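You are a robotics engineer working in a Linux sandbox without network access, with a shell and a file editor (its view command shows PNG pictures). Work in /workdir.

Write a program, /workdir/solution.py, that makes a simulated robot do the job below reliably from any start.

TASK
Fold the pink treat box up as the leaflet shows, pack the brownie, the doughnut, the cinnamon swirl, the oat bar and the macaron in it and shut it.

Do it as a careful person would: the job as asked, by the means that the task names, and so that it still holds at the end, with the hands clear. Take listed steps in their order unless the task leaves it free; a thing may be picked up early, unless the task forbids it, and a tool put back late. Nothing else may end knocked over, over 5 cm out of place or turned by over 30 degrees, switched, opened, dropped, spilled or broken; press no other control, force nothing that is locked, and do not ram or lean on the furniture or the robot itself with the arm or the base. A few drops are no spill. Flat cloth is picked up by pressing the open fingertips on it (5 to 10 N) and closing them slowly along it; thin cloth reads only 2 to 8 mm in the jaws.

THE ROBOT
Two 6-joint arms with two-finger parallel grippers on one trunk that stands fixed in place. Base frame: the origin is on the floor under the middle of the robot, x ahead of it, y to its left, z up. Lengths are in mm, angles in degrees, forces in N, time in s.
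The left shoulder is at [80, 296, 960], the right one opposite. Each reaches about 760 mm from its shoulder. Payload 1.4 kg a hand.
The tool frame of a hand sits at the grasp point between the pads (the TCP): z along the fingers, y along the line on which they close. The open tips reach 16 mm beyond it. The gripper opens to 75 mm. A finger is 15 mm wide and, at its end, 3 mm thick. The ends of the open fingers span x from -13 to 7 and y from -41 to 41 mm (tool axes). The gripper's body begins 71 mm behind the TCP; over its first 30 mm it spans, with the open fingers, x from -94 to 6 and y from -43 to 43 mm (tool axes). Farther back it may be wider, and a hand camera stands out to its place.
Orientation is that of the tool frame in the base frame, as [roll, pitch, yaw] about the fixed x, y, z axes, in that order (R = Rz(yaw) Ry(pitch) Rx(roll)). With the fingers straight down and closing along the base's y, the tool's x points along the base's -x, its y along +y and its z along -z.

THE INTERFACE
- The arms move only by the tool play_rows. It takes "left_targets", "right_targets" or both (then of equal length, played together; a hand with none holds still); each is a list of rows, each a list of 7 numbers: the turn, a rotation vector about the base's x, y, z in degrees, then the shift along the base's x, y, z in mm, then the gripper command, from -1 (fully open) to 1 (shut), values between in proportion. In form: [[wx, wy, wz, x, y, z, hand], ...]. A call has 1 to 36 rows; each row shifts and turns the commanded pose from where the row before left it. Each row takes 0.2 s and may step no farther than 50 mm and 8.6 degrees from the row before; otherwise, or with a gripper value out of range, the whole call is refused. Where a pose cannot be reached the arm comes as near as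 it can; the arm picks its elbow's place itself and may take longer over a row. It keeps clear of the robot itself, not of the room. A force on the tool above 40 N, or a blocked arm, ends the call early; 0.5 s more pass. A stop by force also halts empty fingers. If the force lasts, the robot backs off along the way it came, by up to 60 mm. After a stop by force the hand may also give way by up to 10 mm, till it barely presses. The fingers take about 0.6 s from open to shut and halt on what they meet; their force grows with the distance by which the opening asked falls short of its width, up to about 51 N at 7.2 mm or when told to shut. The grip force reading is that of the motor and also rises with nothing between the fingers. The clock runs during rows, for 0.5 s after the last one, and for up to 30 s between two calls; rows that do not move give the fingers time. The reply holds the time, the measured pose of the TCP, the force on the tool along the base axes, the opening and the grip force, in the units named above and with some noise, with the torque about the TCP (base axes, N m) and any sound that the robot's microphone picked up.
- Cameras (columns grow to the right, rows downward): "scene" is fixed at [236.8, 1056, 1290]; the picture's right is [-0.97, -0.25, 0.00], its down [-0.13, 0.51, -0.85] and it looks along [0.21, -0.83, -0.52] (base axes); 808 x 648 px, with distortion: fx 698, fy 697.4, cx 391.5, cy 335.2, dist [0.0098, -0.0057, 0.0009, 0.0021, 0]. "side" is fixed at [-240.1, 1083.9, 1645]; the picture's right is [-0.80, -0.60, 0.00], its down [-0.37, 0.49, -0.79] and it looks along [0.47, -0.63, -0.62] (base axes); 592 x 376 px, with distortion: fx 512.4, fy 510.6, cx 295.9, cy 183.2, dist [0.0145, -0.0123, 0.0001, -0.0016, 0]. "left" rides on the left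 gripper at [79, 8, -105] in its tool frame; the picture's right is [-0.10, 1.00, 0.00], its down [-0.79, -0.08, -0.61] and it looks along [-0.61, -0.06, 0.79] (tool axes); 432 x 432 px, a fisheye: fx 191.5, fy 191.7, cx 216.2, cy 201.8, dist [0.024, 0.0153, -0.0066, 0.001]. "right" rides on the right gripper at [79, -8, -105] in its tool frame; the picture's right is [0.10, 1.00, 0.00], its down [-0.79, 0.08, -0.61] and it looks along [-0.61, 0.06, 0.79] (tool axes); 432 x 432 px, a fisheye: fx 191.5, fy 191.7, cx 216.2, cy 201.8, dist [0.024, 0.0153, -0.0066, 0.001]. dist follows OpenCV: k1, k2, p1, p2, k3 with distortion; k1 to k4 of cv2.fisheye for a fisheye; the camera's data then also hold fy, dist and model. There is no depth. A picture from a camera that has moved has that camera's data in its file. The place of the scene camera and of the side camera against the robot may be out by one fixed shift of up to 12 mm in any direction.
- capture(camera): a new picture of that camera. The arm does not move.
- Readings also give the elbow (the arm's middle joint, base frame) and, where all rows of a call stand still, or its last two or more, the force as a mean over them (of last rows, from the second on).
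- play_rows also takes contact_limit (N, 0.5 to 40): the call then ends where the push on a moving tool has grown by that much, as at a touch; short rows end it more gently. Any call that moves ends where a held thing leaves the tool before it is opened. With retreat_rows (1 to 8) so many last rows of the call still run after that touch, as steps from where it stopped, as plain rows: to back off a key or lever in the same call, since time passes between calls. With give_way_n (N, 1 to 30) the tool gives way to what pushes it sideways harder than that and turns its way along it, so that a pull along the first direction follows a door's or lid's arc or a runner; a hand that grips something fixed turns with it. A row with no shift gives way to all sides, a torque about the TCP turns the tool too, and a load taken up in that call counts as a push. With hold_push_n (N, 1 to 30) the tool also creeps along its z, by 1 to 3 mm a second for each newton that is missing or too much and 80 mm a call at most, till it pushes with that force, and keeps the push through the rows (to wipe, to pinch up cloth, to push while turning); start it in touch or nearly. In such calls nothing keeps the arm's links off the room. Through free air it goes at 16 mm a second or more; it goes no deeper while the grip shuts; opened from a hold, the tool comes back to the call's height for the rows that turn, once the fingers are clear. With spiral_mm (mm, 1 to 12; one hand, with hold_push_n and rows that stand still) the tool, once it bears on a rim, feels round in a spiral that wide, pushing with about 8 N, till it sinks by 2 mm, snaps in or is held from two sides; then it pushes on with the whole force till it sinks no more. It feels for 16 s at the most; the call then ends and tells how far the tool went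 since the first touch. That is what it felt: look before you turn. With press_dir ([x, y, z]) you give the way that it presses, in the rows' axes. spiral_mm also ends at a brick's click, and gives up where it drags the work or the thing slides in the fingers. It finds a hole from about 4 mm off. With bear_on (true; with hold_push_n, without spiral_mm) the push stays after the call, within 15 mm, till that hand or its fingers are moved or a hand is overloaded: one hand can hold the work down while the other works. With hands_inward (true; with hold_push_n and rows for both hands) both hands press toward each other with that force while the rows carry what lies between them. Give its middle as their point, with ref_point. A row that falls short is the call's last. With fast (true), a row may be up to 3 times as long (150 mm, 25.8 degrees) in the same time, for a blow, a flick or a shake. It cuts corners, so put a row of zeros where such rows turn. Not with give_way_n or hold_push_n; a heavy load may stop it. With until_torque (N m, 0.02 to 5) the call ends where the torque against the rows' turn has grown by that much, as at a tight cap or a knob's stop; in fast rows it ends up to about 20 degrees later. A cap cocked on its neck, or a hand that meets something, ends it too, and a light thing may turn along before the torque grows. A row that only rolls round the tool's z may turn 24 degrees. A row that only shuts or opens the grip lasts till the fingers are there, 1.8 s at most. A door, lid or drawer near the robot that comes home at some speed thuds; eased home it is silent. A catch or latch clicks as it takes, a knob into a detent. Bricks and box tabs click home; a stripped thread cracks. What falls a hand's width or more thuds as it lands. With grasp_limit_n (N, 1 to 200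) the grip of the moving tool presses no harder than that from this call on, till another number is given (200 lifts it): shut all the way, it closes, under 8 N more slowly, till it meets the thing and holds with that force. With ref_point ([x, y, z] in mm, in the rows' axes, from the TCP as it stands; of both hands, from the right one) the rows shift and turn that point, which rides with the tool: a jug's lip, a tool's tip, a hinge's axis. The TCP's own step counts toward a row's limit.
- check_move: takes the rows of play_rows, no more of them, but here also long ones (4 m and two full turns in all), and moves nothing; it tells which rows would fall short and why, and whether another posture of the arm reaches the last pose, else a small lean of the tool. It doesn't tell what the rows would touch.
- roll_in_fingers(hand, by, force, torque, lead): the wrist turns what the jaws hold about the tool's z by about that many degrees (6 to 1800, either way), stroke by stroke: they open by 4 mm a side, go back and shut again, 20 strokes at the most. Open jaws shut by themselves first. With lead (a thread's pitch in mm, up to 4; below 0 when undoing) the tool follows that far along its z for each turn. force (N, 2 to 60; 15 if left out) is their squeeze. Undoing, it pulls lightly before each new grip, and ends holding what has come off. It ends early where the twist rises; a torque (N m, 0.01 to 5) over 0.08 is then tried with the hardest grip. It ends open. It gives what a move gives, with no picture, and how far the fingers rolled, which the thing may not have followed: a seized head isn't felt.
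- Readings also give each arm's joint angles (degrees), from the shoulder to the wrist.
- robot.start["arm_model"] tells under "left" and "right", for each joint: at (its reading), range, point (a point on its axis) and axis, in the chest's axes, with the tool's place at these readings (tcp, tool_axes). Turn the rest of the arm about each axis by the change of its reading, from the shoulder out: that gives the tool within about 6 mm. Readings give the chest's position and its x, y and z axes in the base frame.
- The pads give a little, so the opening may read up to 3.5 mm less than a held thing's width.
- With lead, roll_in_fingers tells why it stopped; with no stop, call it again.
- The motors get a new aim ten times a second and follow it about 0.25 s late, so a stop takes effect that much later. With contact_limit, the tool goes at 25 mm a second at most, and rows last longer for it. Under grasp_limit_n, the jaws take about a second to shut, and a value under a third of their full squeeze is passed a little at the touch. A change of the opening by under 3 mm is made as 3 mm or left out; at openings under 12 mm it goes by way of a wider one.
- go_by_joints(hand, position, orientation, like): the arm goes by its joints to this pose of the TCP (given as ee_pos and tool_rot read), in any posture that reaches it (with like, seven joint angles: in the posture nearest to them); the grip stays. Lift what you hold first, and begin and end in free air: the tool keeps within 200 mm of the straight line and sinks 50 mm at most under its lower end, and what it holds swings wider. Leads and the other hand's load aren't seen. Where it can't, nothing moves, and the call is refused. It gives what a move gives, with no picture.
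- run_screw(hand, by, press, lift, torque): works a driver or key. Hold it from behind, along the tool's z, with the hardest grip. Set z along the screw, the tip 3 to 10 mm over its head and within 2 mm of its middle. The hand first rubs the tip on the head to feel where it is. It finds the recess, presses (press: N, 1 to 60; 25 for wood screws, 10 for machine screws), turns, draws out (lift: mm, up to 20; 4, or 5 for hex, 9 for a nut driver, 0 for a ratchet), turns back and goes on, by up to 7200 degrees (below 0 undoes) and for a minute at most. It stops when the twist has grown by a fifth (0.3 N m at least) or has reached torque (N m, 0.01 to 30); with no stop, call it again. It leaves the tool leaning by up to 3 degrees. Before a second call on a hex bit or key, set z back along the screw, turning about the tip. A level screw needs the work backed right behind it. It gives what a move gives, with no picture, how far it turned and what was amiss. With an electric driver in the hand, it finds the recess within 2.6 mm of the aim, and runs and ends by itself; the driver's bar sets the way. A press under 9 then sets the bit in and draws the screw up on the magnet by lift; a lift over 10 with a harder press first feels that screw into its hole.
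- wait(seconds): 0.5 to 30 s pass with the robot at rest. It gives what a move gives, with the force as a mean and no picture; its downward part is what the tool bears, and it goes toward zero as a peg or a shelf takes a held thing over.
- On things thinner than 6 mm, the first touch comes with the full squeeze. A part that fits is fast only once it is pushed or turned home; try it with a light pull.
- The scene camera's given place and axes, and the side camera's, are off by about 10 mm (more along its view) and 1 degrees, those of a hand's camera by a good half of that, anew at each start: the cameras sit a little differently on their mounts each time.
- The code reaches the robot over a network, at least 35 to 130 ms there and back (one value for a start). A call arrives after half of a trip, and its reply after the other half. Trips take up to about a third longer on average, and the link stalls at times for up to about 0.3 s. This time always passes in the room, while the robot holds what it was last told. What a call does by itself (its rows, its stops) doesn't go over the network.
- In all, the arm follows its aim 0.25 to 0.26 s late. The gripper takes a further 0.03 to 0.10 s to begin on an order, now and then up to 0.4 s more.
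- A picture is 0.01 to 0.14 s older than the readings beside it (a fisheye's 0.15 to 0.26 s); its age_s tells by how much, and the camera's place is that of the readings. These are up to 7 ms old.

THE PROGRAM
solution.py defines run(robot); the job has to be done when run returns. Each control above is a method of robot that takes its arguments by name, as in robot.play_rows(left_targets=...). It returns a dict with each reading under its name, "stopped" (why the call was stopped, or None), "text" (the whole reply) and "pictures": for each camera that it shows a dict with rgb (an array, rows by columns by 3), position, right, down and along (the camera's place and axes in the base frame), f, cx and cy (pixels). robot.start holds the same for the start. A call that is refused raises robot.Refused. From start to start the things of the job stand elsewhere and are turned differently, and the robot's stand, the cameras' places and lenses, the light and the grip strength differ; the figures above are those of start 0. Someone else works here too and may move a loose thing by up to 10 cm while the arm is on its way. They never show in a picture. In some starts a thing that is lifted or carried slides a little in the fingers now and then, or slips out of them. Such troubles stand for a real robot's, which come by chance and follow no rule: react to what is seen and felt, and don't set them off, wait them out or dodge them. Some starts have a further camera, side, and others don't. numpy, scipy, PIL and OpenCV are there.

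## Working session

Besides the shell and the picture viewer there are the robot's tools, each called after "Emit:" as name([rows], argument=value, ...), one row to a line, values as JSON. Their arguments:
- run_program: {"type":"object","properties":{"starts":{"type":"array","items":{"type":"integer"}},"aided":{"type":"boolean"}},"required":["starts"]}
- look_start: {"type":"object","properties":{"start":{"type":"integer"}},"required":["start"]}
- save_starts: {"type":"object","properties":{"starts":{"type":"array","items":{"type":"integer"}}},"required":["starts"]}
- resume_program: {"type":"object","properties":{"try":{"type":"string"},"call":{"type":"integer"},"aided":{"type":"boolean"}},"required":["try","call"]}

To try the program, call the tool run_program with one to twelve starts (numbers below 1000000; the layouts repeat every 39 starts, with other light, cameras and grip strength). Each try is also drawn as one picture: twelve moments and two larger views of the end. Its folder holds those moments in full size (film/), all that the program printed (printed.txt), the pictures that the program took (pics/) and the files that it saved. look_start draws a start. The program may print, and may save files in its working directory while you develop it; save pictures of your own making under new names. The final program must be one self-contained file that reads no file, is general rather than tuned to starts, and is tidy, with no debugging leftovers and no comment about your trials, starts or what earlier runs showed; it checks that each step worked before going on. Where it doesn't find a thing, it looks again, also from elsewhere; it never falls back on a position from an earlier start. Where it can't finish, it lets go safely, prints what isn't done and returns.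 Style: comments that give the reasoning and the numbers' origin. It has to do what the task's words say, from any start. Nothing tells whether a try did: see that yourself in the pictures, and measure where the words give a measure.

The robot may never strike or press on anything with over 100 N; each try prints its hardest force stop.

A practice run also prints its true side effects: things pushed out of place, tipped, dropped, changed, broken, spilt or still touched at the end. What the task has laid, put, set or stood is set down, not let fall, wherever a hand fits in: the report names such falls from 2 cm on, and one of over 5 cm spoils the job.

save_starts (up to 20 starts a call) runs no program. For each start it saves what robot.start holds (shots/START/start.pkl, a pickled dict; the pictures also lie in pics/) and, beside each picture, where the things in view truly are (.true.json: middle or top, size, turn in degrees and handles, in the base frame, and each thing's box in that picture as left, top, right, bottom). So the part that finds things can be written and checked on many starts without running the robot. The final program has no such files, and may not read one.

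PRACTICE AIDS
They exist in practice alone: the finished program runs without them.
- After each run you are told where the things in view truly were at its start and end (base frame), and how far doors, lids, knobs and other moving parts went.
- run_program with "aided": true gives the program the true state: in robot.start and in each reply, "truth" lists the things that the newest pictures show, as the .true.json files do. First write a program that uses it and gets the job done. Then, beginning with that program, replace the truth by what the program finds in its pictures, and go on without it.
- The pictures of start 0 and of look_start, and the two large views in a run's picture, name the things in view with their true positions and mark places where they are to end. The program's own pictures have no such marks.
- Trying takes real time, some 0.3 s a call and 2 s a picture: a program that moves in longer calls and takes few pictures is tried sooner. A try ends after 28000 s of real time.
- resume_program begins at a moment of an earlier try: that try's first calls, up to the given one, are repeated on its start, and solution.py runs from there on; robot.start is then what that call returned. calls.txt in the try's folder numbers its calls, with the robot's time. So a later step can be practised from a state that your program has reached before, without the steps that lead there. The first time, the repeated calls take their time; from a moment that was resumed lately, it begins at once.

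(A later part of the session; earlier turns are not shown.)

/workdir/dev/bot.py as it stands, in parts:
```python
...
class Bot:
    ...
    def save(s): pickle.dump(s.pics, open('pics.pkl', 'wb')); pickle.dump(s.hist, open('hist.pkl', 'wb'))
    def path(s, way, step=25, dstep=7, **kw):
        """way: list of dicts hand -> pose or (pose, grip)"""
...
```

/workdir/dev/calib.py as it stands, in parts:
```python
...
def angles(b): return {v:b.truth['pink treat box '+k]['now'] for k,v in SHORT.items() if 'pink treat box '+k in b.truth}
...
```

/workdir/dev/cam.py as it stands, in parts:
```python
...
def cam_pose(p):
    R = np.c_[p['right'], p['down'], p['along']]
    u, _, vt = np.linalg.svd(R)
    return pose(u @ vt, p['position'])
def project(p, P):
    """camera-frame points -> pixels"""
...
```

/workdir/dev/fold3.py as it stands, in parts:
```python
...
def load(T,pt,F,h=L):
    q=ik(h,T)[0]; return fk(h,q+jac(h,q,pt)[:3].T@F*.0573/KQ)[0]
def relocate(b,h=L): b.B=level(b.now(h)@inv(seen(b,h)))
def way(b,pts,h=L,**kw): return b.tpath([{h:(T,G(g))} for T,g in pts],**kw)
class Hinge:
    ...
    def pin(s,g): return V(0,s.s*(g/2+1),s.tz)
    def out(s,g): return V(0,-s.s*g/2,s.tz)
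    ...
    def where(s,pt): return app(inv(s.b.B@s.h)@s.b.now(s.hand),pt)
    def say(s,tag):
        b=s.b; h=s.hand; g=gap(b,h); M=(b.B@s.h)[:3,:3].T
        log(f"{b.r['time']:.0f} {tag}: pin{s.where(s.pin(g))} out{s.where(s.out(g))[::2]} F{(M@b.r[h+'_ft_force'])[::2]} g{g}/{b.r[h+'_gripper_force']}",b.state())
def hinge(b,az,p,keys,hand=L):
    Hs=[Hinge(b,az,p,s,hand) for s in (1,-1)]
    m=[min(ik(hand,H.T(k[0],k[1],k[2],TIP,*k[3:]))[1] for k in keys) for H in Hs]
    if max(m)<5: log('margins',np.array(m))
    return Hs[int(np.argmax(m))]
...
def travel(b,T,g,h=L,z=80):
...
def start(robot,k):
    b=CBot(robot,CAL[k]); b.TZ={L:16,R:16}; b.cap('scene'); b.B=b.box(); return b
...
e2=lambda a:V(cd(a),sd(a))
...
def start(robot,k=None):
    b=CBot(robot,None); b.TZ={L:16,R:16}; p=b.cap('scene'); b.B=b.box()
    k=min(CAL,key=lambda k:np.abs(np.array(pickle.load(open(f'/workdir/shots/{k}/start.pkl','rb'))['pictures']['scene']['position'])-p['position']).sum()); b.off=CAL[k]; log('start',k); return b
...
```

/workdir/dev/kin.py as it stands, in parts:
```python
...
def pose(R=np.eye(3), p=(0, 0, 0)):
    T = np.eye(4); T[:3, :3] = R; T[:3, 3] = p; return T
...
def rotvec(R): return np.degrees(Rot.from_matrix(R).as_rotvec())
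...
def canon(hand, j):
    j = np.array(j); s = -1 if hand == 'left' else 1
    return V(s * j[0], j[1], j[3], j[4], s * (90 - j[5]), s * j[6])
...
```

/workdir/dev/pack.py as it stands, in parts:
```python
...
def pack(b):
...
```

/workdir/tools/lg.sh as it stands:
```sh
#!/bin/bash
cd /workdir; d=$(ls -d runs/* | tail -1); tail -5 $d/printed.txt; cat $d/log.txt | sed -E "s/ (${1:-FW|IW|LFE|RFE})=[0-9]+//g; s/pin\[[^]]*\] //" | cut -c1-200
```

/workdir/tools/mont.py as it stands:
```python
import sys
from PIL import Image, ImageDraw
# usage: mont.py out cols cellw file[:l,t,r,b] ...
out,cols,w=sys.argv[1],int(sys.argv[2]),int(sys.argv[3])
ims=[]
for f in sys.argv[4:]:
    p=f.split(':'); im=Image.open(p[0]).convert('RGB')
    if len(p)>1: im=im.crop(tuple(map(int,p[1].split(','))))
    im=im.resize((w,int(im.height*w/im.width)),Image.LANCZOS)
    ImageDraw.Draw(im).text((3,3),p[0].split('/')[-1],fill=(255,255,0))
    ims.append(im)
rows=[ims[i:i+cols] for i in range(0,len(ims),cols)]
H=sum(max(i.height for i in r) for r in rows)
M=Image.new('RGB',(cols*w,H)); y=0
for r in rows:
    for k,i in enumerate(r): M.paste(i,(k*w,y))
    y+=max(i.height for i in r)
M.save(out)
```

```bash
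cd /workdir && tools/lg.sh 'LFE|RFE|FW|LS|RS|IW|WT|LBE|RBE'; d=$(ls -d runs/* | tail -1); python3 tools/mont.py out/a.png 4 400 $(ls $d/pics/*.png | tail -9 | head -8)
```

```text
start 33
826 fl 0.0: out[178.9  88.8] F[ 4.2 -0.1] g0.0/43.8 box 376,132,741,-2,t0 BW=90 LID=62 FL=54
827 fl 0.2: out[172.8  79.6] F[-3.   0.4] g0.0/43.6 box 376,132,741,-2,t0 BW=90 LID=63 FL=69
828 fl 0.3: out[166.3  74.6] F[-0.9 -0.9] g0.0/43.6 box 376,132,741,-2,t0 BW=90 LID=64 FL=77
829 fl 0.5: out[159.1  70.5] F[-1.8 -0.3] g0.0/43.8 box 376,132,741,-2,t0 BW=89 LID=64 FL=86
830 fl 0.7: out[152.   66.4] F[-0.8 -0.4] g0.0/43.6 box 376,132,741,-2,t0 BW=88 LID=66 FL=93
831 fl 0.8: out[144.7  62.8] F[ 0.9 -0.1] g0.0/43.7 box 376,132,741,-2,t0 BW=86 LID=69 FL=101
831 fl 1.0: out[137.1  60.4] F[0.9 1.4] g0.0/44.0 box 376,132,741,-2,t0 BW=85 LID=71 FL=109
832 dip: out[133.3  50.3] F[2.  1.6] g0.0/43.4 box 377,138,741,-2,t0 BW=86 LID=73 FL=106
834 in 62: out[133.2  50.3] F[1.9 1.6] g0.0/43.7 box 377,144,741,-2,t0 BW=86 LID=73 FL=97 LW=95
835 in 64: out[133.4  50. ] F[2.  0.8] g0.0/44.1 box 377,144,741,-2,t0 BW=90 LID=68 FL=103 LW=95
836 in 68: out[135.5  48.4] F[0.9 1.9] g0.0/44.0 box 376,141,741,-2,t0 BW=90 LID=68 FL=105 LW=95
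837 in 72: out[137.   46.7] F[ 2.8 -0.4] g0.0/44.1 box 375,138,741,-2,t0 BW=90 LID=69 FL=107 LW=95
838 in 76: out[137.8  46. ] F[ 1.9 -0.1] g0.0/43.5 box 375,136,741,-2,t0 BW=90 LID=74 FL=111 LW=95
839 in 80: out[138.1  45.7] F[4.2 0.8] g0.0/43.2 box 375,135,741,-2,t0 BW=90 LID=75 FL=112 LW=95
840 in 83: out[138.1  45.7] F[4.1 1.3] g0.0/42.9 box 375,135,741,-2,t0 BW=90 LID=75 FL=112 LW=95
842 out: out[186.7 106.7] F[-0.8 -0.7] g0.0/44.1 box 373,127,741,-2,t0 BW=89 LID=85 FL=93 LW=95
850 home 83: out[-95.8  65. ] F[1.2 0.2] g0.0/43.7 box 373,126,741,-2,t0 BW=87 LID=89 FL=90 LW=95 RW=88
852 home 85: out[-116.1   63.4] F[0.7 0.3] g0.0/43.4 box 373,126,741,-2,t0 LID=89 FL=90 LW=95 RW=88
853 home 88: out[-115.9   58.1] F[-0.   2.2] g0.0/43.5 box 373,126,741,-2,t0 LID=92 FL=88 LW=94 RW=88
854 home 90: out[-115.9   54.5] F[-0.5  3.3] g0.0/43.8 box 373,126,741,-2,t0 LID=93 FL=87 LW=94 RW=88
854 home 91: out[-115.8   52.6] F[0.8 2.1] g0.0/43.6 box 373,126,741,-2,t0 LID=94 FL=86 LW=94 RW=88
859 up: out[-114.9   60.4] F[1.7 0.2] g0.0/44.2 box 373,126,741,-2,t0 LID=94 FL=86 LW=94 RW=88
871 end: out[-114.7  130.4] F[ 0.9 -0.6] g0.0/43.8 box 373,126,741,-2,t0 LID=94 FL=86 LW=94 RW=88
```

View /workdir/out/a.png

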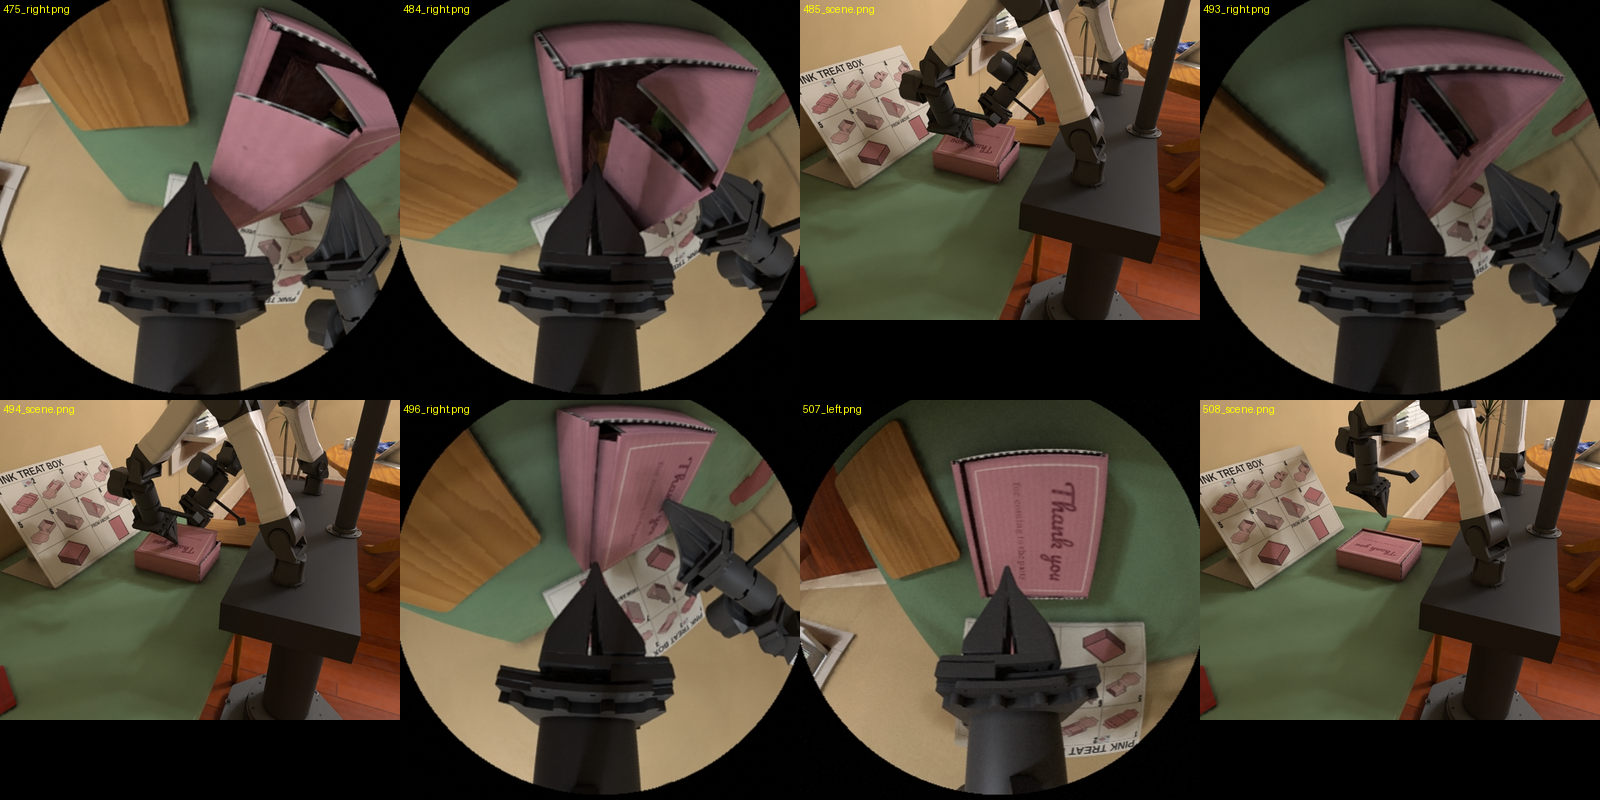

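```bash
cd /workdir && cat > solution.py <<'E'
import sys; sys.path.insert(0,'/workdir/dev')
from pack import *
def run(robot):
    b=start(robot); s=1
    for g,yaw,lean,f,v in [(0,0,0,4,10),(0,0,0,10,10),(60,0,0,10,10),(0,0,15,10,10),(0,0,-15,10,10),(0,0,0,20,10),(0,0,0,10,25),(0,90,0,10,10),(20,90,10,10,10),(0,0,15,4,10)]:
        b.B=b.box(); M=ori(yaw,lean,0); p=app(b.B,V(0,50,3)); pt=V(-3-10*np.sign(lean)*(yaw==0),0,16)
        T=lambda d,z,f: load(at(M,p+(d,0,z-.2*f),pt),pt,V(0,0,-f))
        travel(b,T(0,20,0),g,L,25); B0=b.box()
        way(b,[(T(0,3,0),g),(T(0,0,f/2),g),(T(0,0,f),g),(T(0,0,f),g)],step=8); p0=app(b.now(L),pt)
        way(b,[(T(s*60,0,f),g)],step=v); F=b.r['left_ft_force']; p1=app(b.now(L),pt); b.cap(L)
        log(g,yaw,lean,f,v,'tip',(p1-p0),'box',b.box()[:3,3]-B0[:3,3],rotvec((inv(B0)@b.box())[:3,:3])[2].round(1),F)
        way(b,[(pose(p=(0,0,20))@b.now(L),g)]); s=-s
E
```

```text
(no output)
```

Emit:
run_program(starts=[1,4], aided=true)

```text
start 1: the program ran to its end; ended at 72 s after 51 calls; force stops 0; side effects: none; picture: runs/083_start1/film.png
truly, at the start (base frame, mm): pink treat box middle [395.0, 230.0, 741.0], turned -2.0 degrees; brownie middle [275.0, -77.0, 766.0], turned -86.0 degrees; pink treat box inside top [395.0, 232.0, 743.0], turned -2.0 degrees; doughnut middle [359.0, -76.0, 763.0], turned -90.0 degrees; cinnamon swirl middle [445.0, -76.0, 763.0], turned -50.0 degrees; oat bar middle [299.0, -180.0, 763.0], turned -3.0 degrees; macaron middle [419.0, -179.0, 764.0], turned -90.0 degrees; pink treat box front wall middle [391.0, 124.0, 741.0], turned to -0.0 degrees (shut 90.0, open 0.0); pink treat box wall top middle [390.0, 95.0, 741.0], turned to -0.0 degrees (shut 90.0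, open 0.0); pink treat box left front ear middle [268.0, 130.0, 741.0], turned to -0.0 degrees (shut 90.0, open 0.0); pink treat box left side middle [272.0, 235.0, 741.0], turned to 0.0 degrees (shut 90.0, open 0.0); pink treat box inner wall middle [389.0, 65.0, 741.0], turned to -0.0 degrees (shut 90.0, open 0.0); pink treat box right front ear middle [514.0, 120.0, 741.0], turned to -0.0 degrees (shut 90.0, open 0.0); pink treat box right side middle [518.0, 225.0, 741.0], turned to 0.0 degrees (shut 90.0, open 0.0); pink treat box back wall middle [400.0, 336.0, 741.0], turned to -0.0 degrees (shut 90.0, open 0.0); pink treat box left back ear middle [277.0, 340.0, 741.0], turned to 0.0 degrees (shut 90.0, open 0.0)
truly, at the end (base frame, mm): pink treat box middle [416.0, 224.0, 742.0], turned 1.0 degrees; brownie middle [275.0, -77.0, 766.0], turned -86.0 degrees; pink treat box inside top [416.0, 226.0, 743.0], turned 1.0 degrees; doughnut middle [359.0, -76.0, 763.0], turned -90.0 degrees; cinnamon swirl middle [445.0, -76.0, 763.0], turned -50.0 degrees; oat bar middle [299.0, -180.0, 763.0], turned -3.0 degrees; macaron middle [419.0, -179.0, 764.0], turned -90.0 degrees; pink treat box back wall middle [415.0, 330.0, 741.0], turned to 0.0 degrees (shut 90.0, open 0.0); pink treat box left side middle [293.0, 223.0, 742.0], turned to 0.1 degrees (shut 90.0, open 0.0); pink treat box left back ear middle [292.0, 328.0, 742.0], turned to 0.1 degrees (shut 90.0, open 0.0); pink treat box front wall middle [417.0, 118.0, 742.0], turned to -0.0 degrees (shut 90.0, open 0.0); pink treat box lid middle [414.0, 430.0, 741.0], turned to 0.0 degrees (shut 90.0, open 0.0); pink treat box right side middle [539.0, 225.0, 742.0], turned to 0.2 degrees (shut 90.0,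 open 0.0); pink treat box right back ear middle [538.0, 330.0, 742.0], turned to 0.4 degrees (shut 90.0, open 0.0); pink treat box left lid wing middle [302.0, 432.0, 742.0], turned to 0.0 degrees (shut 90.0, open 0.0); pink treat box left front ear middle [294.0, 118.0, 742.0], turned to 0.1 degrees (shut 90.0, open 0.0)
truly, parts that move: pink treat box front wall turns from 90 (shut) to 0 (open) degrees: -0 at the start, -0 to -0 on the way, -0 at the end; pink treat box wall top turns from 90 (shut) to 0 (open) degrees: -0 at the start, -0 to -0 on the way, 0 at the end; pink treat box left front ear turns from 90 (shut) to 0 (open) degrees: -0 at the start, -0 to 0.1 on the way, 0.1 at the end; pink treat box left side turns from 90 (shut) to 0 (open) degrees: 0 at the start, 0 to 0.1 on the way, 0.1 at the end; pink treat box inner wall turns from 90 (shut) to 0 (open) degrees: -0 at the start, -0 to -0 on the way, -0 at the end; pink treat box right front ear turns from 90 (shut) to 0 (open) degrees: -0 at the start, -0 to -0 on the way, -0 at the end; pink treat box right side turns from 90 (shut) to 0 (open) degrees: 0 at the start, 0 to 0.2 on the way, 0.2 at the end; pink treat box back wall turns from 90 (shut) to 0 (open) degrees: -0 at the start, -0 to -0 on the way, 0 at the end

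start 4: the program ran to its end; ended at 75 s after 51 calls; force stops 0; side effects: none; picture: runs/083_start4/film.png
truly, at the start (base frame, mm): pink treat box middle [385.0, 275.0, 741.0], turned 0.0 degrees; brownie middle [514.0, -98.0, 766.0], turned 85.0 degrees; pink treat box inside top [385.0, 277.0, 743.0], turned 0.0 degrees; doughnut middle [430.0, -85.0, 763.0], turned 82.0 degrees; cinnamon swirl middle [346.0, -73.0, 763.0], turned 121.0 degrees; oat bar middle [506.0, 8.0, 763.0], turned 168.0 degrees; macaron middle [388.0, 25.0, 764.0], turned 81.0 degrees; pink treat box left front ear middle [262.0, 170.0, 741.0], turned to -0.0 degrees (shut 90.0, open 0.0); pink treat box front wall middle [385.0, 169.0, 741.0], turned to -0.0 degrees (shut 90.0, open 0.0); pink treat box wall top middle [385.0, 139.0, 741.0], turned to -0.0 degrees (shut 90.0, open 0.0); pink treat box inner wall middle [385.0, 110.0, 741.0], turned to -0.0 degrees (shut 90.0, open 0.0); pink treat box left side middle [262.0, 275.0, 741.0], turned to 0.0 degrees (shut 90.0, open 0.0); pink treat box right front ear middle [508.0, 170.0, 741.0], turned to -0.0 degrees (shut 90.0, open 0.0); pink treat box left back ear middle [262.0, 380.0, 741.0], turned to 0.0 degrees (shut 90.0, open 0.0); serving board middle [440.0, -31.0, 746.0], turned 81.0 degrees; pink treat box back wall middle [385.0, 381.0, 741.0], turned to -0.0 degrees (shut 90.0, open 0.0)
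truly, at the end (base frame, mm): pink treat box middle [417.0, 275.0, 742.0], turned -1.0 degrees; brownie middle [514.0, -98.0, 766.0], turned 85.0 degrees; pink treat box inside top [417.0, 277.0, 743.0], turned -1.0 degrees; doughnut middle [430.0, -85.0, 763.0], turned 82.0 degrees; cinnamon swirl middle [346.0, -73.0, 763.0], turned 121.0 degrees; oat bar middle [506.0, 8.0, 763.0], turned 168.0 degrees; macaron middle [388.0, 25.0, 764.0], turned 81.0 degrees; pink treat box back wall middle [418.0, 381.0, 742.0], turned to -0.0 degrees (shut 90.0, open 0.0); pink treat box left side middle [294.0, 277.0, 742.0], turned to 0.0 degrees (shut 90.0, open 0.0); pink treat box left back ear middle [295.0, 382.0, 742.0], turned to 0.0 degrees (shut 90.0, open 0.0); pink treat box front wall middle [415.0, 170.0, 742.0], turned to 0.0 degrees (shut 90.0, open 0.0); pink treat box right side middle [540.0, 274.0, 742.0], turned to 0.0 degrees (shut 90.0, open 0.0); pink treat box lid middle [419.0, 482.0, 741.0], turned to 0.0 degrees (shut 90.0, open 0.0); pink treat box right back ear middle [541.0, 379.0, 742.0], turned to 0.1 degrees (shut 90.0, open 0.0); pink treat box left lid wing middle [307.0, 486.0, 742.0], turned to 0.0 degrees (shut 90.0, open 0.0); pink treat box left front ear middle [292.0, 172.0, 742.0], turned to 0.0 degrees (shut 90.0, open 0.0)
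truly, parts that move: pink treat box left front ear turns from 90 (shut) to 0 (open) degrees: -0 at the start, -0 to -0 on the way, 0 at the end; pink treat box front wall turns from 90 (shut) to 0 (open) degrees: -0 at the start, -0 to -0 on the way, 0 at the end; pink treat box wall top turns from 90 (shut) to 0 (open) degrees: -0 at the start, -0 to -0 on the way, 0 at the end; pink treat box inner wall turns from 90 (shut) to 0 (open) degrees: -0 at the start, -0 to -0 on the way, -0 at the end; pink treat box left side turns from 90 (shut) to 0 (open) degrees: 0 at the start, 0 to 0 on the way, 0 at the end; pink treat box right front ear turns from 90 (shut) to 0 (open) degrees: -0 at the start, -0 to -0 on the way, 0 at the end; pink treat box left back ear turns from 90 (shut) to 0 (open) degrees: 0 at the start, 0 to 0 on the way, 0 at the end; pink treat box back wall turns from 90 (shut) to 0 (open) degrees: -0 at the start, -0 to -0 on the way, -0 at the end
```

```bash
cd /workdir && for d in $(ls -d runs/* | tail -2); do cat $d/log.txt; done
```

```text
start 1
0 0 0 4 10 tip [55.9  0.   0.1] box [24. -1.  0.] 0.0 [-3.2, -1.0, 0.8]
0 0 0 10 10 tip [-17.4  -0.9   0.2] box [-10.   0.   0.] 0.0 [7.3, 1.2, 14.1]
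60 0 0 10 10 tip [39.2  0.   0.6] box [26. -1.  0.] 0.0 [-5.1, -0.3, 5.9]
0 0 15 10 10 tip [-27.4  -0.4   2.6] box [-19.  -1.   0.] 0.0 [5.8, 0.7, 8.8]
0 0 -15 10 10 tip [43.7 -0.5  1.9] box [35.  0.  0.] 1.0 [-7.1, -0.3, 7.5]
0 0 0 20 10 tip [-7.  -1.2 -0.1] box [0. 0. 0.] 0.0 [7.0, 0.5, 21.9]
0 0 0 10 25 tip [37.  -0.2  0.7] box [25. -1.  0.] 1.0 [-7.3, -0.2, 7.8]
0 90 0 10 10 tip [-34.7  -0.4   0.1] box [-28.  -1.   0.] 0.0 [5.3, -0.7, 6.9]
20 90 10 10 10 tip [ 8.3 -0.9 -2.6] box [ 5. -1.  0.] -1.0 [-8.9, 1.8, 22.2]
0 0 15 4 10 tip [-36.7  -0.8   2.6] box [-25.   0.   0.] 1.0 [4.2, -0.2, 5.7]
start 4
0 0 0 4 10 tip [52.2  0.5  0.3] box [27.  1.  0.] 0.0 [-2.1, 0.0, 2.5]
0 0 0 10 10 tip [-18.3   1.3  -0.2] box [-10.   0.   0.] 0.0 [8.3, 0.1, 13.7]
60 0 0 10 10 tip [38.5  0.1  0.8] box [26.  0.  0.] 0.0 [-5.1, -0.2, 8.6]
0 0 15 10 10 tip [-26.5   1.2   2.5] box [-19.   1.   0.] 0.0 [5.1, -0.2, 9.5]
0 0 -15 10 10 tip [49.9  0.3  1.1] box [36.  0.  0.] 0.0 [1.7, 0.7, 13.3]
UNREACH left [ 3.  78.3 29.7 89.3  0.9  3. ] -1.3163152128179831
0 0 0 20 10 tip [-7.2  0.2 -0.1] box [0. 0. 0.] 0.0 [7.1, -1.2, 21.6]
0 0 0 10 25 tip [34.7 -0.9  0.5] box [25.  0.  0.] 0.0 [-7.3, -0.1, 8.6]
0 90 0 10 10 tip [-34.8   1.3   0.5] box [-28.   0.   0.] 0.0 [4.7, 0.0, 7.9]
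20 90 10 10 10 tip [ 9.5 -2.6 -2.1] box [ 6. -1.  0.] -1.0 [-10.1, 4.1, 24.4]
0 0 15 4 10 tip [-33.8  -0.    2.3] box [-22.  -1.   0.] 0.0 [3.7, -0.4, 7.0]
```

```bash
cd /workdir
cat > /tmp/t.py <<'E'
import sys,pickle; sys.path.insert(0,'/workdir/dev')
from model import *
ims=[];E=[]
for k in range(39):
    s=pickle.load(open(f'/workdir/shots/{k}/start.pkl','rb'))
    for h in MOUNT:
        T=pose(Rot.from_euler('xyz',s[h+'_tool_rot'],degrees=True).as_matrix(),s[h+'_ee_pos'])
        E.append(np.abs(ik(h,T)[0]-canon(h,s[h+'_joint angles'])).max())
        if k<6:
            p=s['pictures'][h]; z=4; im=cv2.resize(p['rgb'][165:245,140:310],None,fx=z,fy=z,interpolation=cv2.INTER_CUBIC)
            for sy in (-1,1):
                for P in ((7,37.5,16),(7,40.5,16),(-13,37.5,16),(7,37.5,-10),(7,44.5,-10)):
                    u,v=project(p,app(inv(cam_pose(p))@T,V(*P)*(1,sy,1))); cv2.circle(im,(int((u-140+.5)*z),int((v-165+.5)*z)),2,(255,255,0),-1)
            ims.append(im)
print(max(E),s['chest position'],{k:v for k,v in p.items() if k!='rgb'})
save('/workdir/out/a.png',np.vstack([np.hstack(ims[i:i+2]) for i in range(0,8,2)]))
E
cd /tmp && python3 t.py; ls /workdir/runs/*/pics.pkl | wc -l; du -sh /workdir/runs
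```

```text
0.15362905156672468 [-0.0, -0.1, 960.1] {'position': array([ 276.4, -180.4, 1056. ]), 'right': array([-0.1,  1. ,  0. ]), 'down': array([0.8, 0.1, 0.6]), 'along': array([ 0.6,  0.1, -0.8]), 'f': 191.5, 'cx': 216.2, 'cy': 201.8, 'fy': 191.7, 'dist': array([ 0.,  0., -0.,  0.]), 'model': 'fisheye', 'age_s': 0.167}
75
3.0G	/workdir/runs
```

View /workdir/out/a.png

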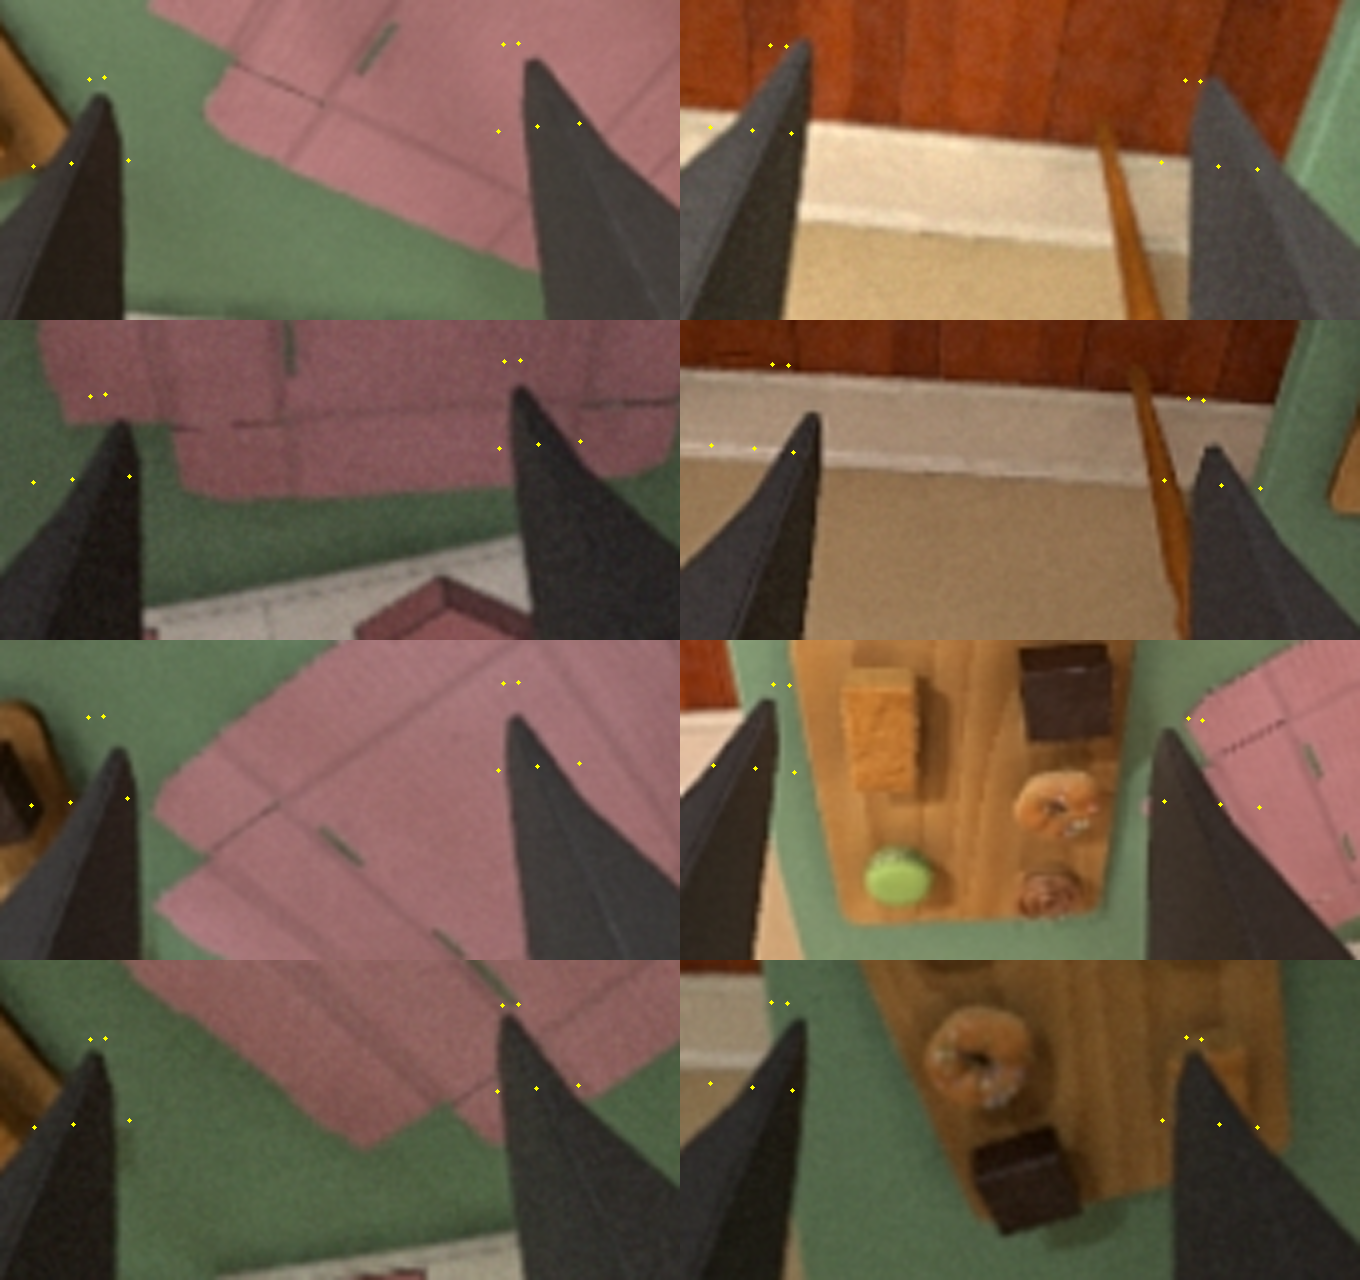

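```bash
cd /workdir && for r in 055 056 057 059 060 061 064; do echo "# $r"; sed -n '/== FW/,$p' runs/${r}_start33/log.txt | head -0; (if [ $r = 055 ]; then sed -n '/== FW/,$p' runs/${r}_start33/log.txt | head -4; else cat runs/${r}_start33/log.txt; fi) | sed -E "s/ (LBE|RBE|BW)=-?[0-9]+//g; s/ box [0-9]+,[0-9]+,[0-9]+,/ /" | grep -v -E 'cant|^start' | head -15 | cut -c1-170; done
```

```text
# 055
== FW
248 bite: pin[-4.9  0.4  0.7] out[60.7 -2. ] F[ 3. 22.] g64.7/16.6 0,t0 WT=1 IW=91 LFE=89 RFE=89 LS=79 RS=80
252 top: pin[-0.1  0.5  5.8] out[37.1 43.8] F[ 3.2 12.7] g52.1/11.9 0,t0 FW=47 WT=6 IW=100 LFE=89 RFE=89 LS=79 RS=80
254 let go: pin[-2.4 -1.3 17. ] out[47.6 70. ] F[ 1.2 -1.6] g71.8/0.1 0,t0 FW=20 WT=2 IW=84 LFE=89 RFE=89 LS=79 RS=80
# 056
258 pin: pin[-10.3   2.2   0.9] out[65.5  3.1] F[ 0.5 17.1] g74.8/0.1 0,t0 FW=20 WT=2 IW=84 LFE=89 RFE=89 LS=79 RS=80
260 push 42: pin[-7.7  2.8  1.4] out[51.2 15.7] F[ 3.1 18.1] g59.6/0.7 0,t0 FW=33 WT=2 IW=84 LFE=89 RFE=89 LS=79 RS=80
262 push 68: pin[-5.9  3.2  1.9] out[42.4 28.3] F[ 3.5 19.2] g54.0/16.6 0,t0 FW=47 WT=3 IW=88 LFE=89 RFE=89 LS=79 RS=80
264 push 94: pin[-7.1  3.   1.9] out[32.  39.3] F[ 5.2 19.6] g53.1/14.6 0,t0 FW=63 WT=3 IW=88 LFE=89 RFE=89 LS=79 RS=80
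272 rest: pin[-12.3   0.5  14.4] out[63.7 13.9] F[-0.6 -1.1] g75.0/0.1 0,t0 FW=33 WT=1 IW=84 LFE=89 RFE=89 LS=79 RS=80
== roll
32.15223955637097 71.88368223116629
278 on 0.33: pin[ 5.3 -0.1 67.5] out[81.3 66.6] F[ 1.7 -1. ] g75.0/0.0 0,t0 FW=28 WT=1 IW=84 LFE=89 RFE=89 LS=79 RS=80
279 on 0.66: pin[-19.9  -0.   62.1] out[56.1 61.2] F[ 1.1 -0.3] g75.0/0.0 0,t0 FW=28 WT=1 IW=84 LFE=89 RFE=89 LS=79 RS=80
281 on 1: pin[-44.5   0.5  56.6] out[31.5 56. ] F[ 0.5 -0.1] g75.0/0.0 -1,t0 FW=29 WT=2 IW=87 LFE=89 RFE=89 LS=79 RS=80
284 press 186: pin[-33.4   9.1  47.6] out[15.6 48.9] F[0.6 0.3] g48.1/0.4 -1,t0 FW=27 WT=2 IW=97 LFE=89 RFE=89 LS=79 RS=80
286 press 202: pin[-27.9  10.   39.1] out[18.2 41.1] F[0.3 2.3] g45.1/0.2 -1,t0 FW=20 WT=2 IW=100 LFE=89 RFE=89 LS=79 RS=80
288 press 219: pin[-21.1   9.7  30.5] out[19.  32.3] F[-1.2  1.3] g39.1/0.2 -1,t0 FW=23 WT=2 IW=87 LFE=89 RFE=89 LS=79 RS=80
291 press 237: pin[-12.    7.4  24.1] out[18.2 25.4] F[-0.7  0.7] g29.2/0.1 -2,t0 FW=26 WT=2 IW=84 LFE=89 RFE=89 LS=79 RS=80
293 shut: pin[-11.3   3.   17.2] out[ 3.4 17.1] F[0.6 6.1] g13.7/15.9 -1,t0 FW=20 WT=7 IW=77 LFE=89 RFE=88 LS=79 RS=80
# 057
275 pin: pin[-15.1   1.8   1. ] out[60.8  3.4] F[ 0.8 15.2] g75.0/0.1 0,t0 FW=33 WT=1 IW=84 LFE=89 RFE=89 LS=79 RS=80
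277 push 51: pin[-13.4   2.5   1.5] out[44.7 12.8] F[ 2.3 17.6] g58.2/0.0 0,t0 FW=50 WT=1 IW=84 LFE=89 RFE=89 LS=79 RS=80
279 push 74: pin[-11.5   2.7   1.5] out[33.7 19.5] F[ 2.8 13.7] g47.7/0.0 0,t0 FW=70 WT=1 IW=84 LFE=89 RFE=89 LS=79 RS=80
281 push 96: pin[-10.9   3.    1.5] out[21.6 22.6] F[ 3.9 13.3] g37.8/0.1 0,t0 FW=90 WT=1 IW=84 LFE=90 RFE=90 LS=79 RS=80
289 rest: pin[-15.4   0.2  14.7] out[60.4 14.9] F[-0.5 -1.7] g74.8/0.1 0,t0 FW=49 IW=84 LFE=89 RFE=89 LS=79 RS=80
== roll
11.320115889454627 78.47106529844882
293 on 0.33: pin[-5.8  0.4 72.5] out[70.  72.8] F[1.8 0.6] g74.8/0.1 0,t0 FW=54 IW=98 LFE=89 LS=79 RS=80
295 on 0.66: pin[-24.1   0.   65.1] out[51.7 65.1] F[1.3 0.9] g74.8/0.0 0,t0 FW=63 IW=104 LFE=93 LS=79 RS=80
296 on 1: pin[-42.1  -0.1  57.6] out[33.7 57.9] F[1.1 1.2] g74.8/0.0 0,t0 FW=79 IW=102 LFE=116 LS=83 RS=83
299 press 184: pin[-38.    1.7  52.2] out[11.1 52.6] F[0.3 5.6] g48.1/1.4 -1,t0 FW=85 WT=3 IW=103 LFE=127 LS=89 RS=88
301 press 192: pin[-39.3   1.3  49. ] out[ 9.6 48.8] F[-1. 10.] g47.9/0.2 -1,t0 FW=89 WT=3 IW=103 LFE=132 LS=92 RS=91
303 press 196: pin[-39.1   1.   48.5] out[ 8.9 48.3] F[-0.4 17.6] g47.0/12.6 0,t0 FW=89 WT=1 IW=105 LFE=131 LS=92 RS=92
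305 press 197: pin[-38.9   1.   48.4] out[ 9.1 48.2] F[-0.6 15.7] g47.0/12.3 0,t0 FW=89 WT=1 IW=105 LFE=130 LS=92 RS=92
307 press 197: pin[-38.5   1.   48.4] out[ 9.3 48.2] F[-1.5 17.4] g46.8/11.6 0,t0 FW=88 WT=1 IW=105 LFE=130 LS=92 RS=92
# 059
== roll
297 grip: pin[-8.4  0.  75.2] out[33.1 37.9] F[0.4 0.7] g54.8/17.0 0,t0 FW=47 IW=87 LFE=89 RFE=89 LS=79 RS=80
298 carry 56: pin[-23.3  -0.2  65.8] out[26.8 41.8] F[ 1.4 -0.1] g54.6/16.4 0,t0 FW=55 WT=1 IW=94 LFE=89 RFE=89 LS=79 RS=80
300 carry 63: pin[-33.6   0.7  52.7] out[21.4 44.3] F[ 1.5 -0.3] g54.6/16.9 0,t0 FW=61 WT=2 IW=104 LFE=89 RFE=89 LS=79 RS=80
301 carry 72: pin[-44.1   0.4  46. ] out[11.5 47.9] F[1.1 2. ] g54.6/16.5 0,t0 FW=72 WT=2 IW=103 LFE=105 RFE=103 LS=80 RS=81
302 carry 80: pin[-51.9   1.   41. ] out[ 3.  50.3] F[1.  3.6] g54.6/17.2 0,t0 FW=80 WT=2 IW=103 LFE=117 RFE=114 LS=84 RS=84
303 carry 84: pin[-56.7   0.8  36.6] out[-2.4 48.3] F[ 0.3 15.6] g54.6/17.0 0,t0 FW=84 WT=2 IW=103 LFE=124 RFE=121 LS=87 RS=86
304 carry 90: pin[-61.2   1.   36. ] out[-7.1 49.2] F[ 3.1 10.1] g54.6/16.9 0,t0 FW=89 WT=2 IW=100 LFE=110 RFE=103 LS=84 RS=83
305 carry 90: pin[-62.4   1.1  42.2] out[-6.9 48. ] F[2.2 8. ] g54.8/17.8 0,t0 FW=88 WT=2 IW=94 LFE=90 RFE=89 LS=79 RS=80
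306 carry 90: pin[-61.7   1.7  51.5] out[-6.1 46.6] F[1.  7.9] g54.8/18.2 0,t0 FW=81 IW=92 LFE=89 RFE=89 LS=79 RS=80
306 there: pin[-45.6  -0.8  51.5] out[10.  46.6] F[1.  7.9] g54.8/18.2 0,t0 FW=81 IW=92 LFE=89 RFE=89 LS=79 RS=80
308 tilt 178: pin[-57.1   0.1  44.6] out[-1.4 47.4] F[1.9 8.1] g54.8/18.4 0,t0 FW=90 WT=-0 IW=92 LFE=90 RFE=90 LS=79 RS=80
309 tilt 190: pin[-57.5   0.8  34. ] out[-3.5 47.1] F[3.4 9.8] g54.6/17.4 0,t0 FW=91 WT=4 IW=98 LFE=91 RFE=91 LS=80 RS=80
311 tilt 200: pin[-52.5   0.8  25.5] out[-2.3 47.4] F[2.  9.3] g53.8/16.5 0,t0 FW=91 WT=5 IW=100 LFE=91 RFE=91 LS=80 RS=80
313 down 40: pin[-44.3   0.3  31.7] out[ 9.3 43.7] F[-1.5 12.4] g54.0/17.3 0,t9 FW=89 WT=4 IW=102 LFE=89 RFE=89 LS=80 RS=80
# 060
310 down 42: pin[-61.    4.1  33.4] out[-5.8 32.2] F[1.8 7.5] g54.2/7.8 -1,t0 FW=90 IW=103 LFE=90 RFE=90 LS=80 RS=80
312 down 35: pin[-62.3   6.5  26.3] out[-7.4 24.5] F[1.3 5.6] g54.0/6.0 -1,t0 FW=90 WT=2 IW=105 LFE=90 RFE=90 LS=80 RS=80
313 down 28: pin[-61.6   7.7  18.8] out[-7.8 16.9] F[1.7 4.9] g52.9/6.4 -1,t0 FW=90 WT=3 IW=106 LFE=90 RFE=90 LS=81 RS=81
315 down 21: pin[-60.5   8.7  12.2] out[-7.6 10.2] F[1.6 5.9] g51.9/6.3 -1,t1 FW=90 WT=4 IW=108 LFE=90 RFE=90 LS=81 RS=81
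316 down 15: pin[-58.1   9.7   5.8] out[-6.6  3.6] F[-0.1  5.2] g50.6/6.2 -1,t2 FW=90 WT=4 IW=109 LFE=90 RFE=90 LS=81 RS=81
318 down 12: pin[-58.2   9.6   3.6] out[-7.1  1.4] F[0.4 8.1] g50.2/9.5 -1,t2 FW=90 WT=5 IW=110 LFE=90 RFE=90 LS=82 RS=82
320 shut 40: pin[-54.8   8.    5.8] out[-5.   3.6] F[-0.6 -0.4] g48.9/50.7 -1,t2 FW=89 WT=2 IW=113 LFE=90 RFE=90 LS=82 RS=82
322 shut 30: pin[-48.7   7.8   6.2] out[0.8 4. ] F[-0.4  0.9] g48.5/47.6 -1,t2 FW=89 WT=2 IW=114 LFE=89 RFE=89 LS=82 RS=82
323 shut 20: pin[-43.9   9.    7.1] out[5.3 5. ] F[0.1 0.2] g48.3/46.7 -1,t2 FW=89 WT=2 IW=114 LFE=89 RFE=89 LS=83 RS=83
325 shut 10: pin[-38.6   8.9   7.1] out[10.2  5.2] F[ 0.  -0.4] g47.9/55.4 -1,t2 FW=88 WT=0 IW=116 LFE=89 RFE=89 LS=83 RS=83
STOP stopped in row 4 (left hand): the arm was blocked; the commanded pose is now the
box 405,291,752,-2,t5 FW=87 WT=-1 IW=120 LFE=89 RFE=89 LS=84 RS=84
# 061
310 down 46: pin[-56.2   1.3  37.7] out[-1.  37.2] F[ 2.1 11. ] g54.2/21.9 -1,t0 FW=90 WT=-4 IW=102 LFE=90 RFE=90 LS=79 RS=80
312 down 41: pin[-55.6   1.3  34.4] out[-1.3 33.8] F[ 2.5 11.9] g53.3/21.9 -1,t0 FW=90 WT=-4 IW=106 LFE=90 RFE=90 LS=80 RS=80
315 down 36: pin[-54.8   1.5  28.2] out[-1.5 27.7] F[ 3.1 10. ] g52.3/18.9 -1,t0 FW=90 WT=-1 IW=110 LFE=90 RFE=90 LS=81 RS=81
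316 down 30: pin[-52.7   1.6  22.4] out[-1.3 22. ] F[ 3.1 10.6] g50.4/19.4 -1,t1 FW=90 WT=3 IW=112 LFE=90 RFE=90 LS=82 RS=82
318 down 24: pin[-49.8   1.5  15.6] out[-1.6 15.1] F[ 2.6 11.2] g47.2/20.7 -1,t1 FW=90 WT=8 IW=116 LFE=90 RFE=90 LS=83 RS=83
320 down 18: pin[-46.4   1.8  10.4] out[-1.7  9.9] F[1.8 9.9] g43.7/19.4 -1,t1 FW=90 WT=12 IW=119 LFE=90 RFE=90 LS=84 RS=84
323 down 14: pin[-43.3   3.2   5.1] out[-3.4  4.6] F[4.1 7.8] g38.9/19.8 -1,t2 FW=90 WT=18 IW=122 LFE=90 RFE=90 LS=85 RS=85
324 shut 32: pin[-42.6   7.3   6.7] out[-5.7  5.4] F[-0.4  0.1] g35.9/30.9 -1,t5 FW=90 WT=18 IW=126 LFE=90 RFE=90 LS=86 RS=86
326 shut 24: pin[-38.2   8.1   6.7] out[-2.1  5.4] F[-1.2 -0.1] g35.1/51.9 -1,t5 FW=90 WT=16 IW=128 LFE=90 RFE=90 LS=86 RS=86
328 shut 17: pin[-34.7   8.7   6.9] out[1.4 5.7] F[-0.6  0.4] g35.1/50.7 -1,t5 FW=90 WT=15 IW=129 LFE=90 RFE=90 LS=86 RS=86
329 shut 10: pin[-30.6   9.3   7. ] out[5.2 5.8] F[-0.5 -0.3] g34.9/50.2 -1,t5 FW=90 WT=14 IW=130 LFE=90 RFE=90 LS=86 RS=86
STOP stopped in row 4 (left hand): the held thing left the tool; the commanded pose i
box 408,307,744,-1,t1 FW=90 WT=56 IW=121 LFE=90 RFE=90 LS=88 RS=88
# 064
334 now: pin[-9.7 -5.9  9.2] out[2.4 8.7] F[0.2 1.7] g11.1/4.4 -1,t1 FW=90 WT=56 IW=121 LFE=90 RFE=90 LS=88 RS=88
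336 f 0: pin[-10.2   1.1  10.4] out[ 1.7 10.3] F[-0.1 -0.1] g10.9/3.6 -1,t1 FW=90 WT=57 IW=121 LFE=90 RFE=90 LS=88 RS=88
338 f 8: pin[-9.8 -0.2  7.6] out[2.1 7.5] F[0.  6.5] g10.9/3.1 -1,t1 FW=90 WT=57 IW=120 LFE=90 RFE=90 LS=88 RS=88
339 f 16: pin[-10.3  -1.5   6.7] out[1.4 6.7] F[-0.1 13.6] g10.7/1.9 -1,t0 FW=90 WT=58 IW=120 LFE=90 RFE=90 LS=88 RS=88
340 f 22: pin[-10.3  -2.9   5.8] out[1.2 5.7] F[-0.  20.2] g10.5/1.0 -1,t0 FW=90 WT=59 IW=119 LFE=90 RFE=90 LS=88 RS=88
342 fu 2: pin[-9.  -2.6  6.2] out[2.5 6.2] F[-0.7 20.5] g10.5/0.5 -1,t0 FW=90 WT=62 IW=117 LFE=90 RFE=90 LS=88 RS=88
345 fu 4: pin[-7.1 -3.4  6.1] out[4.4 6.1] F[-2.4 21.3] g10.5/0.1 -1,t0 FW=90 WT=65 IW=114 LFE=90 RFE=90 LS=88 RS=88
347 fu 6: pin[-4.6 -2.6  5.7] out[6.9 5.9] F[-2.9 19.3] g10.5/0.2 -1,t0 FW=90 WT=67 IW=113 LFE=90 RFE=90 LS=88 RS=88
352 hold: pin[-4.3 -2.5  5.5] out[7.2 5.7] F[-3.7 18.9] g10.5/0.1 0,t0 FW=90 WT=69 IW=111 LFE=90 RFE=90 LS=88 RS=88
358 hold: pin[-4.1 -2.6  5.3] out[7.2 5.5] F[-3.8 18.9] g10.3/0.0 0,t0 FW=90 WT=71 IW=109 LFE=90 RFE=90 LS=88 RS=88
360 24 fu 3: pin[-5.7 -3.2  4.6] out[5.6 4.8] F[-2.  19.7] g10.3/0.0 0,t0 FW=90 WT=78 IW=102 LFE=90 RFE=90 LS=89 RS=89
363 24 fu 0: pin[-7.2 -3.6  4.7] out[4.3 4.7] F[-0.1 18.2] g10.5/0.1 0,t0 FW=90 WT=80 IW=100 LFE=90 RFE=90 LS=89 RS=89
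  ! heard : click, click
365 24 fu 3: pin[-5.5 -2.5  4.6] out[5.8 4.8] F[-2.3 19. ] g10.3/0.0 0,t0 FW=90 WT=80 IW=99 LFE=90 RFE=90 LS=89 RS=89
368 24 fu 0: pin[-7.9 -3.7  3.9] out[3.6 4. ] F[-0.2 19.9] g10.5/0.9 0,t0 FW=90 WT=80 IW=99 LFE=90 RFE=90 LS=89 RS=89
```

```bash
cd /workdir
cat > solution.py <<'E'
import sys; sys.path.insert(0,'/workdir/dev')
from pack import *
def run(robot):
    b=start(robot); b.strict=1; relocate(b)
    H=hinge(b,-90,(-10,-79),[(0,0,100),(0,0,15,-25)]); r=14
    way(b,[(H.T(0,-15,110,H.pin(75)),75)])
    H=hinge(b,-90,(-20,-79),[(0,0,100),(0,0,15,-25)]); A=angles(b); iw=A['IW']+A['WT']
    spot=lambda fw,iw: V(0,1.5)+60*e2(fw)+r*e2(fw+iw)+1.5*e2(fw+iw-90)
    way(b,[(H.T(0,25,110,H.pin(26)),26)]); relocate(b); p=H.pin(26)-V(0,H.s,0)
    way(b,[(H.T(0,*(spot(A['FW'],iw)+(2,4)),p),26)])
    for k in np.linspace(0,1,6):
        fw=A['FW']+(90-A['FW'])*k
        way(b,[(H.P(0,*spot(fw,iw+11*k),p,1+6*k,-2.5*k),26)]*2,step=6); H.say(f'arc {fw:.0f}')
    u=H.where(p)[0]; relocate(b); u=H.where(p)[0]; log(u)
    for z,f in ((57,11),(54,14),(51,16),(48,16),(45,16)):
        way(b,[(H.P(0,u,z,H.pin(-u+4)-V(0,H.s,0),f,-2.5),-u+4)]*5,step=6); H.say(f'press {z}')
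    for z,g in ((40,17),(35,16),(30,15),(25,14),(20,12),(15,11),(10,10)):
        way(b,[(H.P(0,1.5,z,H.out(g),16),g)]*5,step=6); H.say(f'wipe {z}')
    b.cap('scene'); b.save()
E
```

```text
(no output)
```

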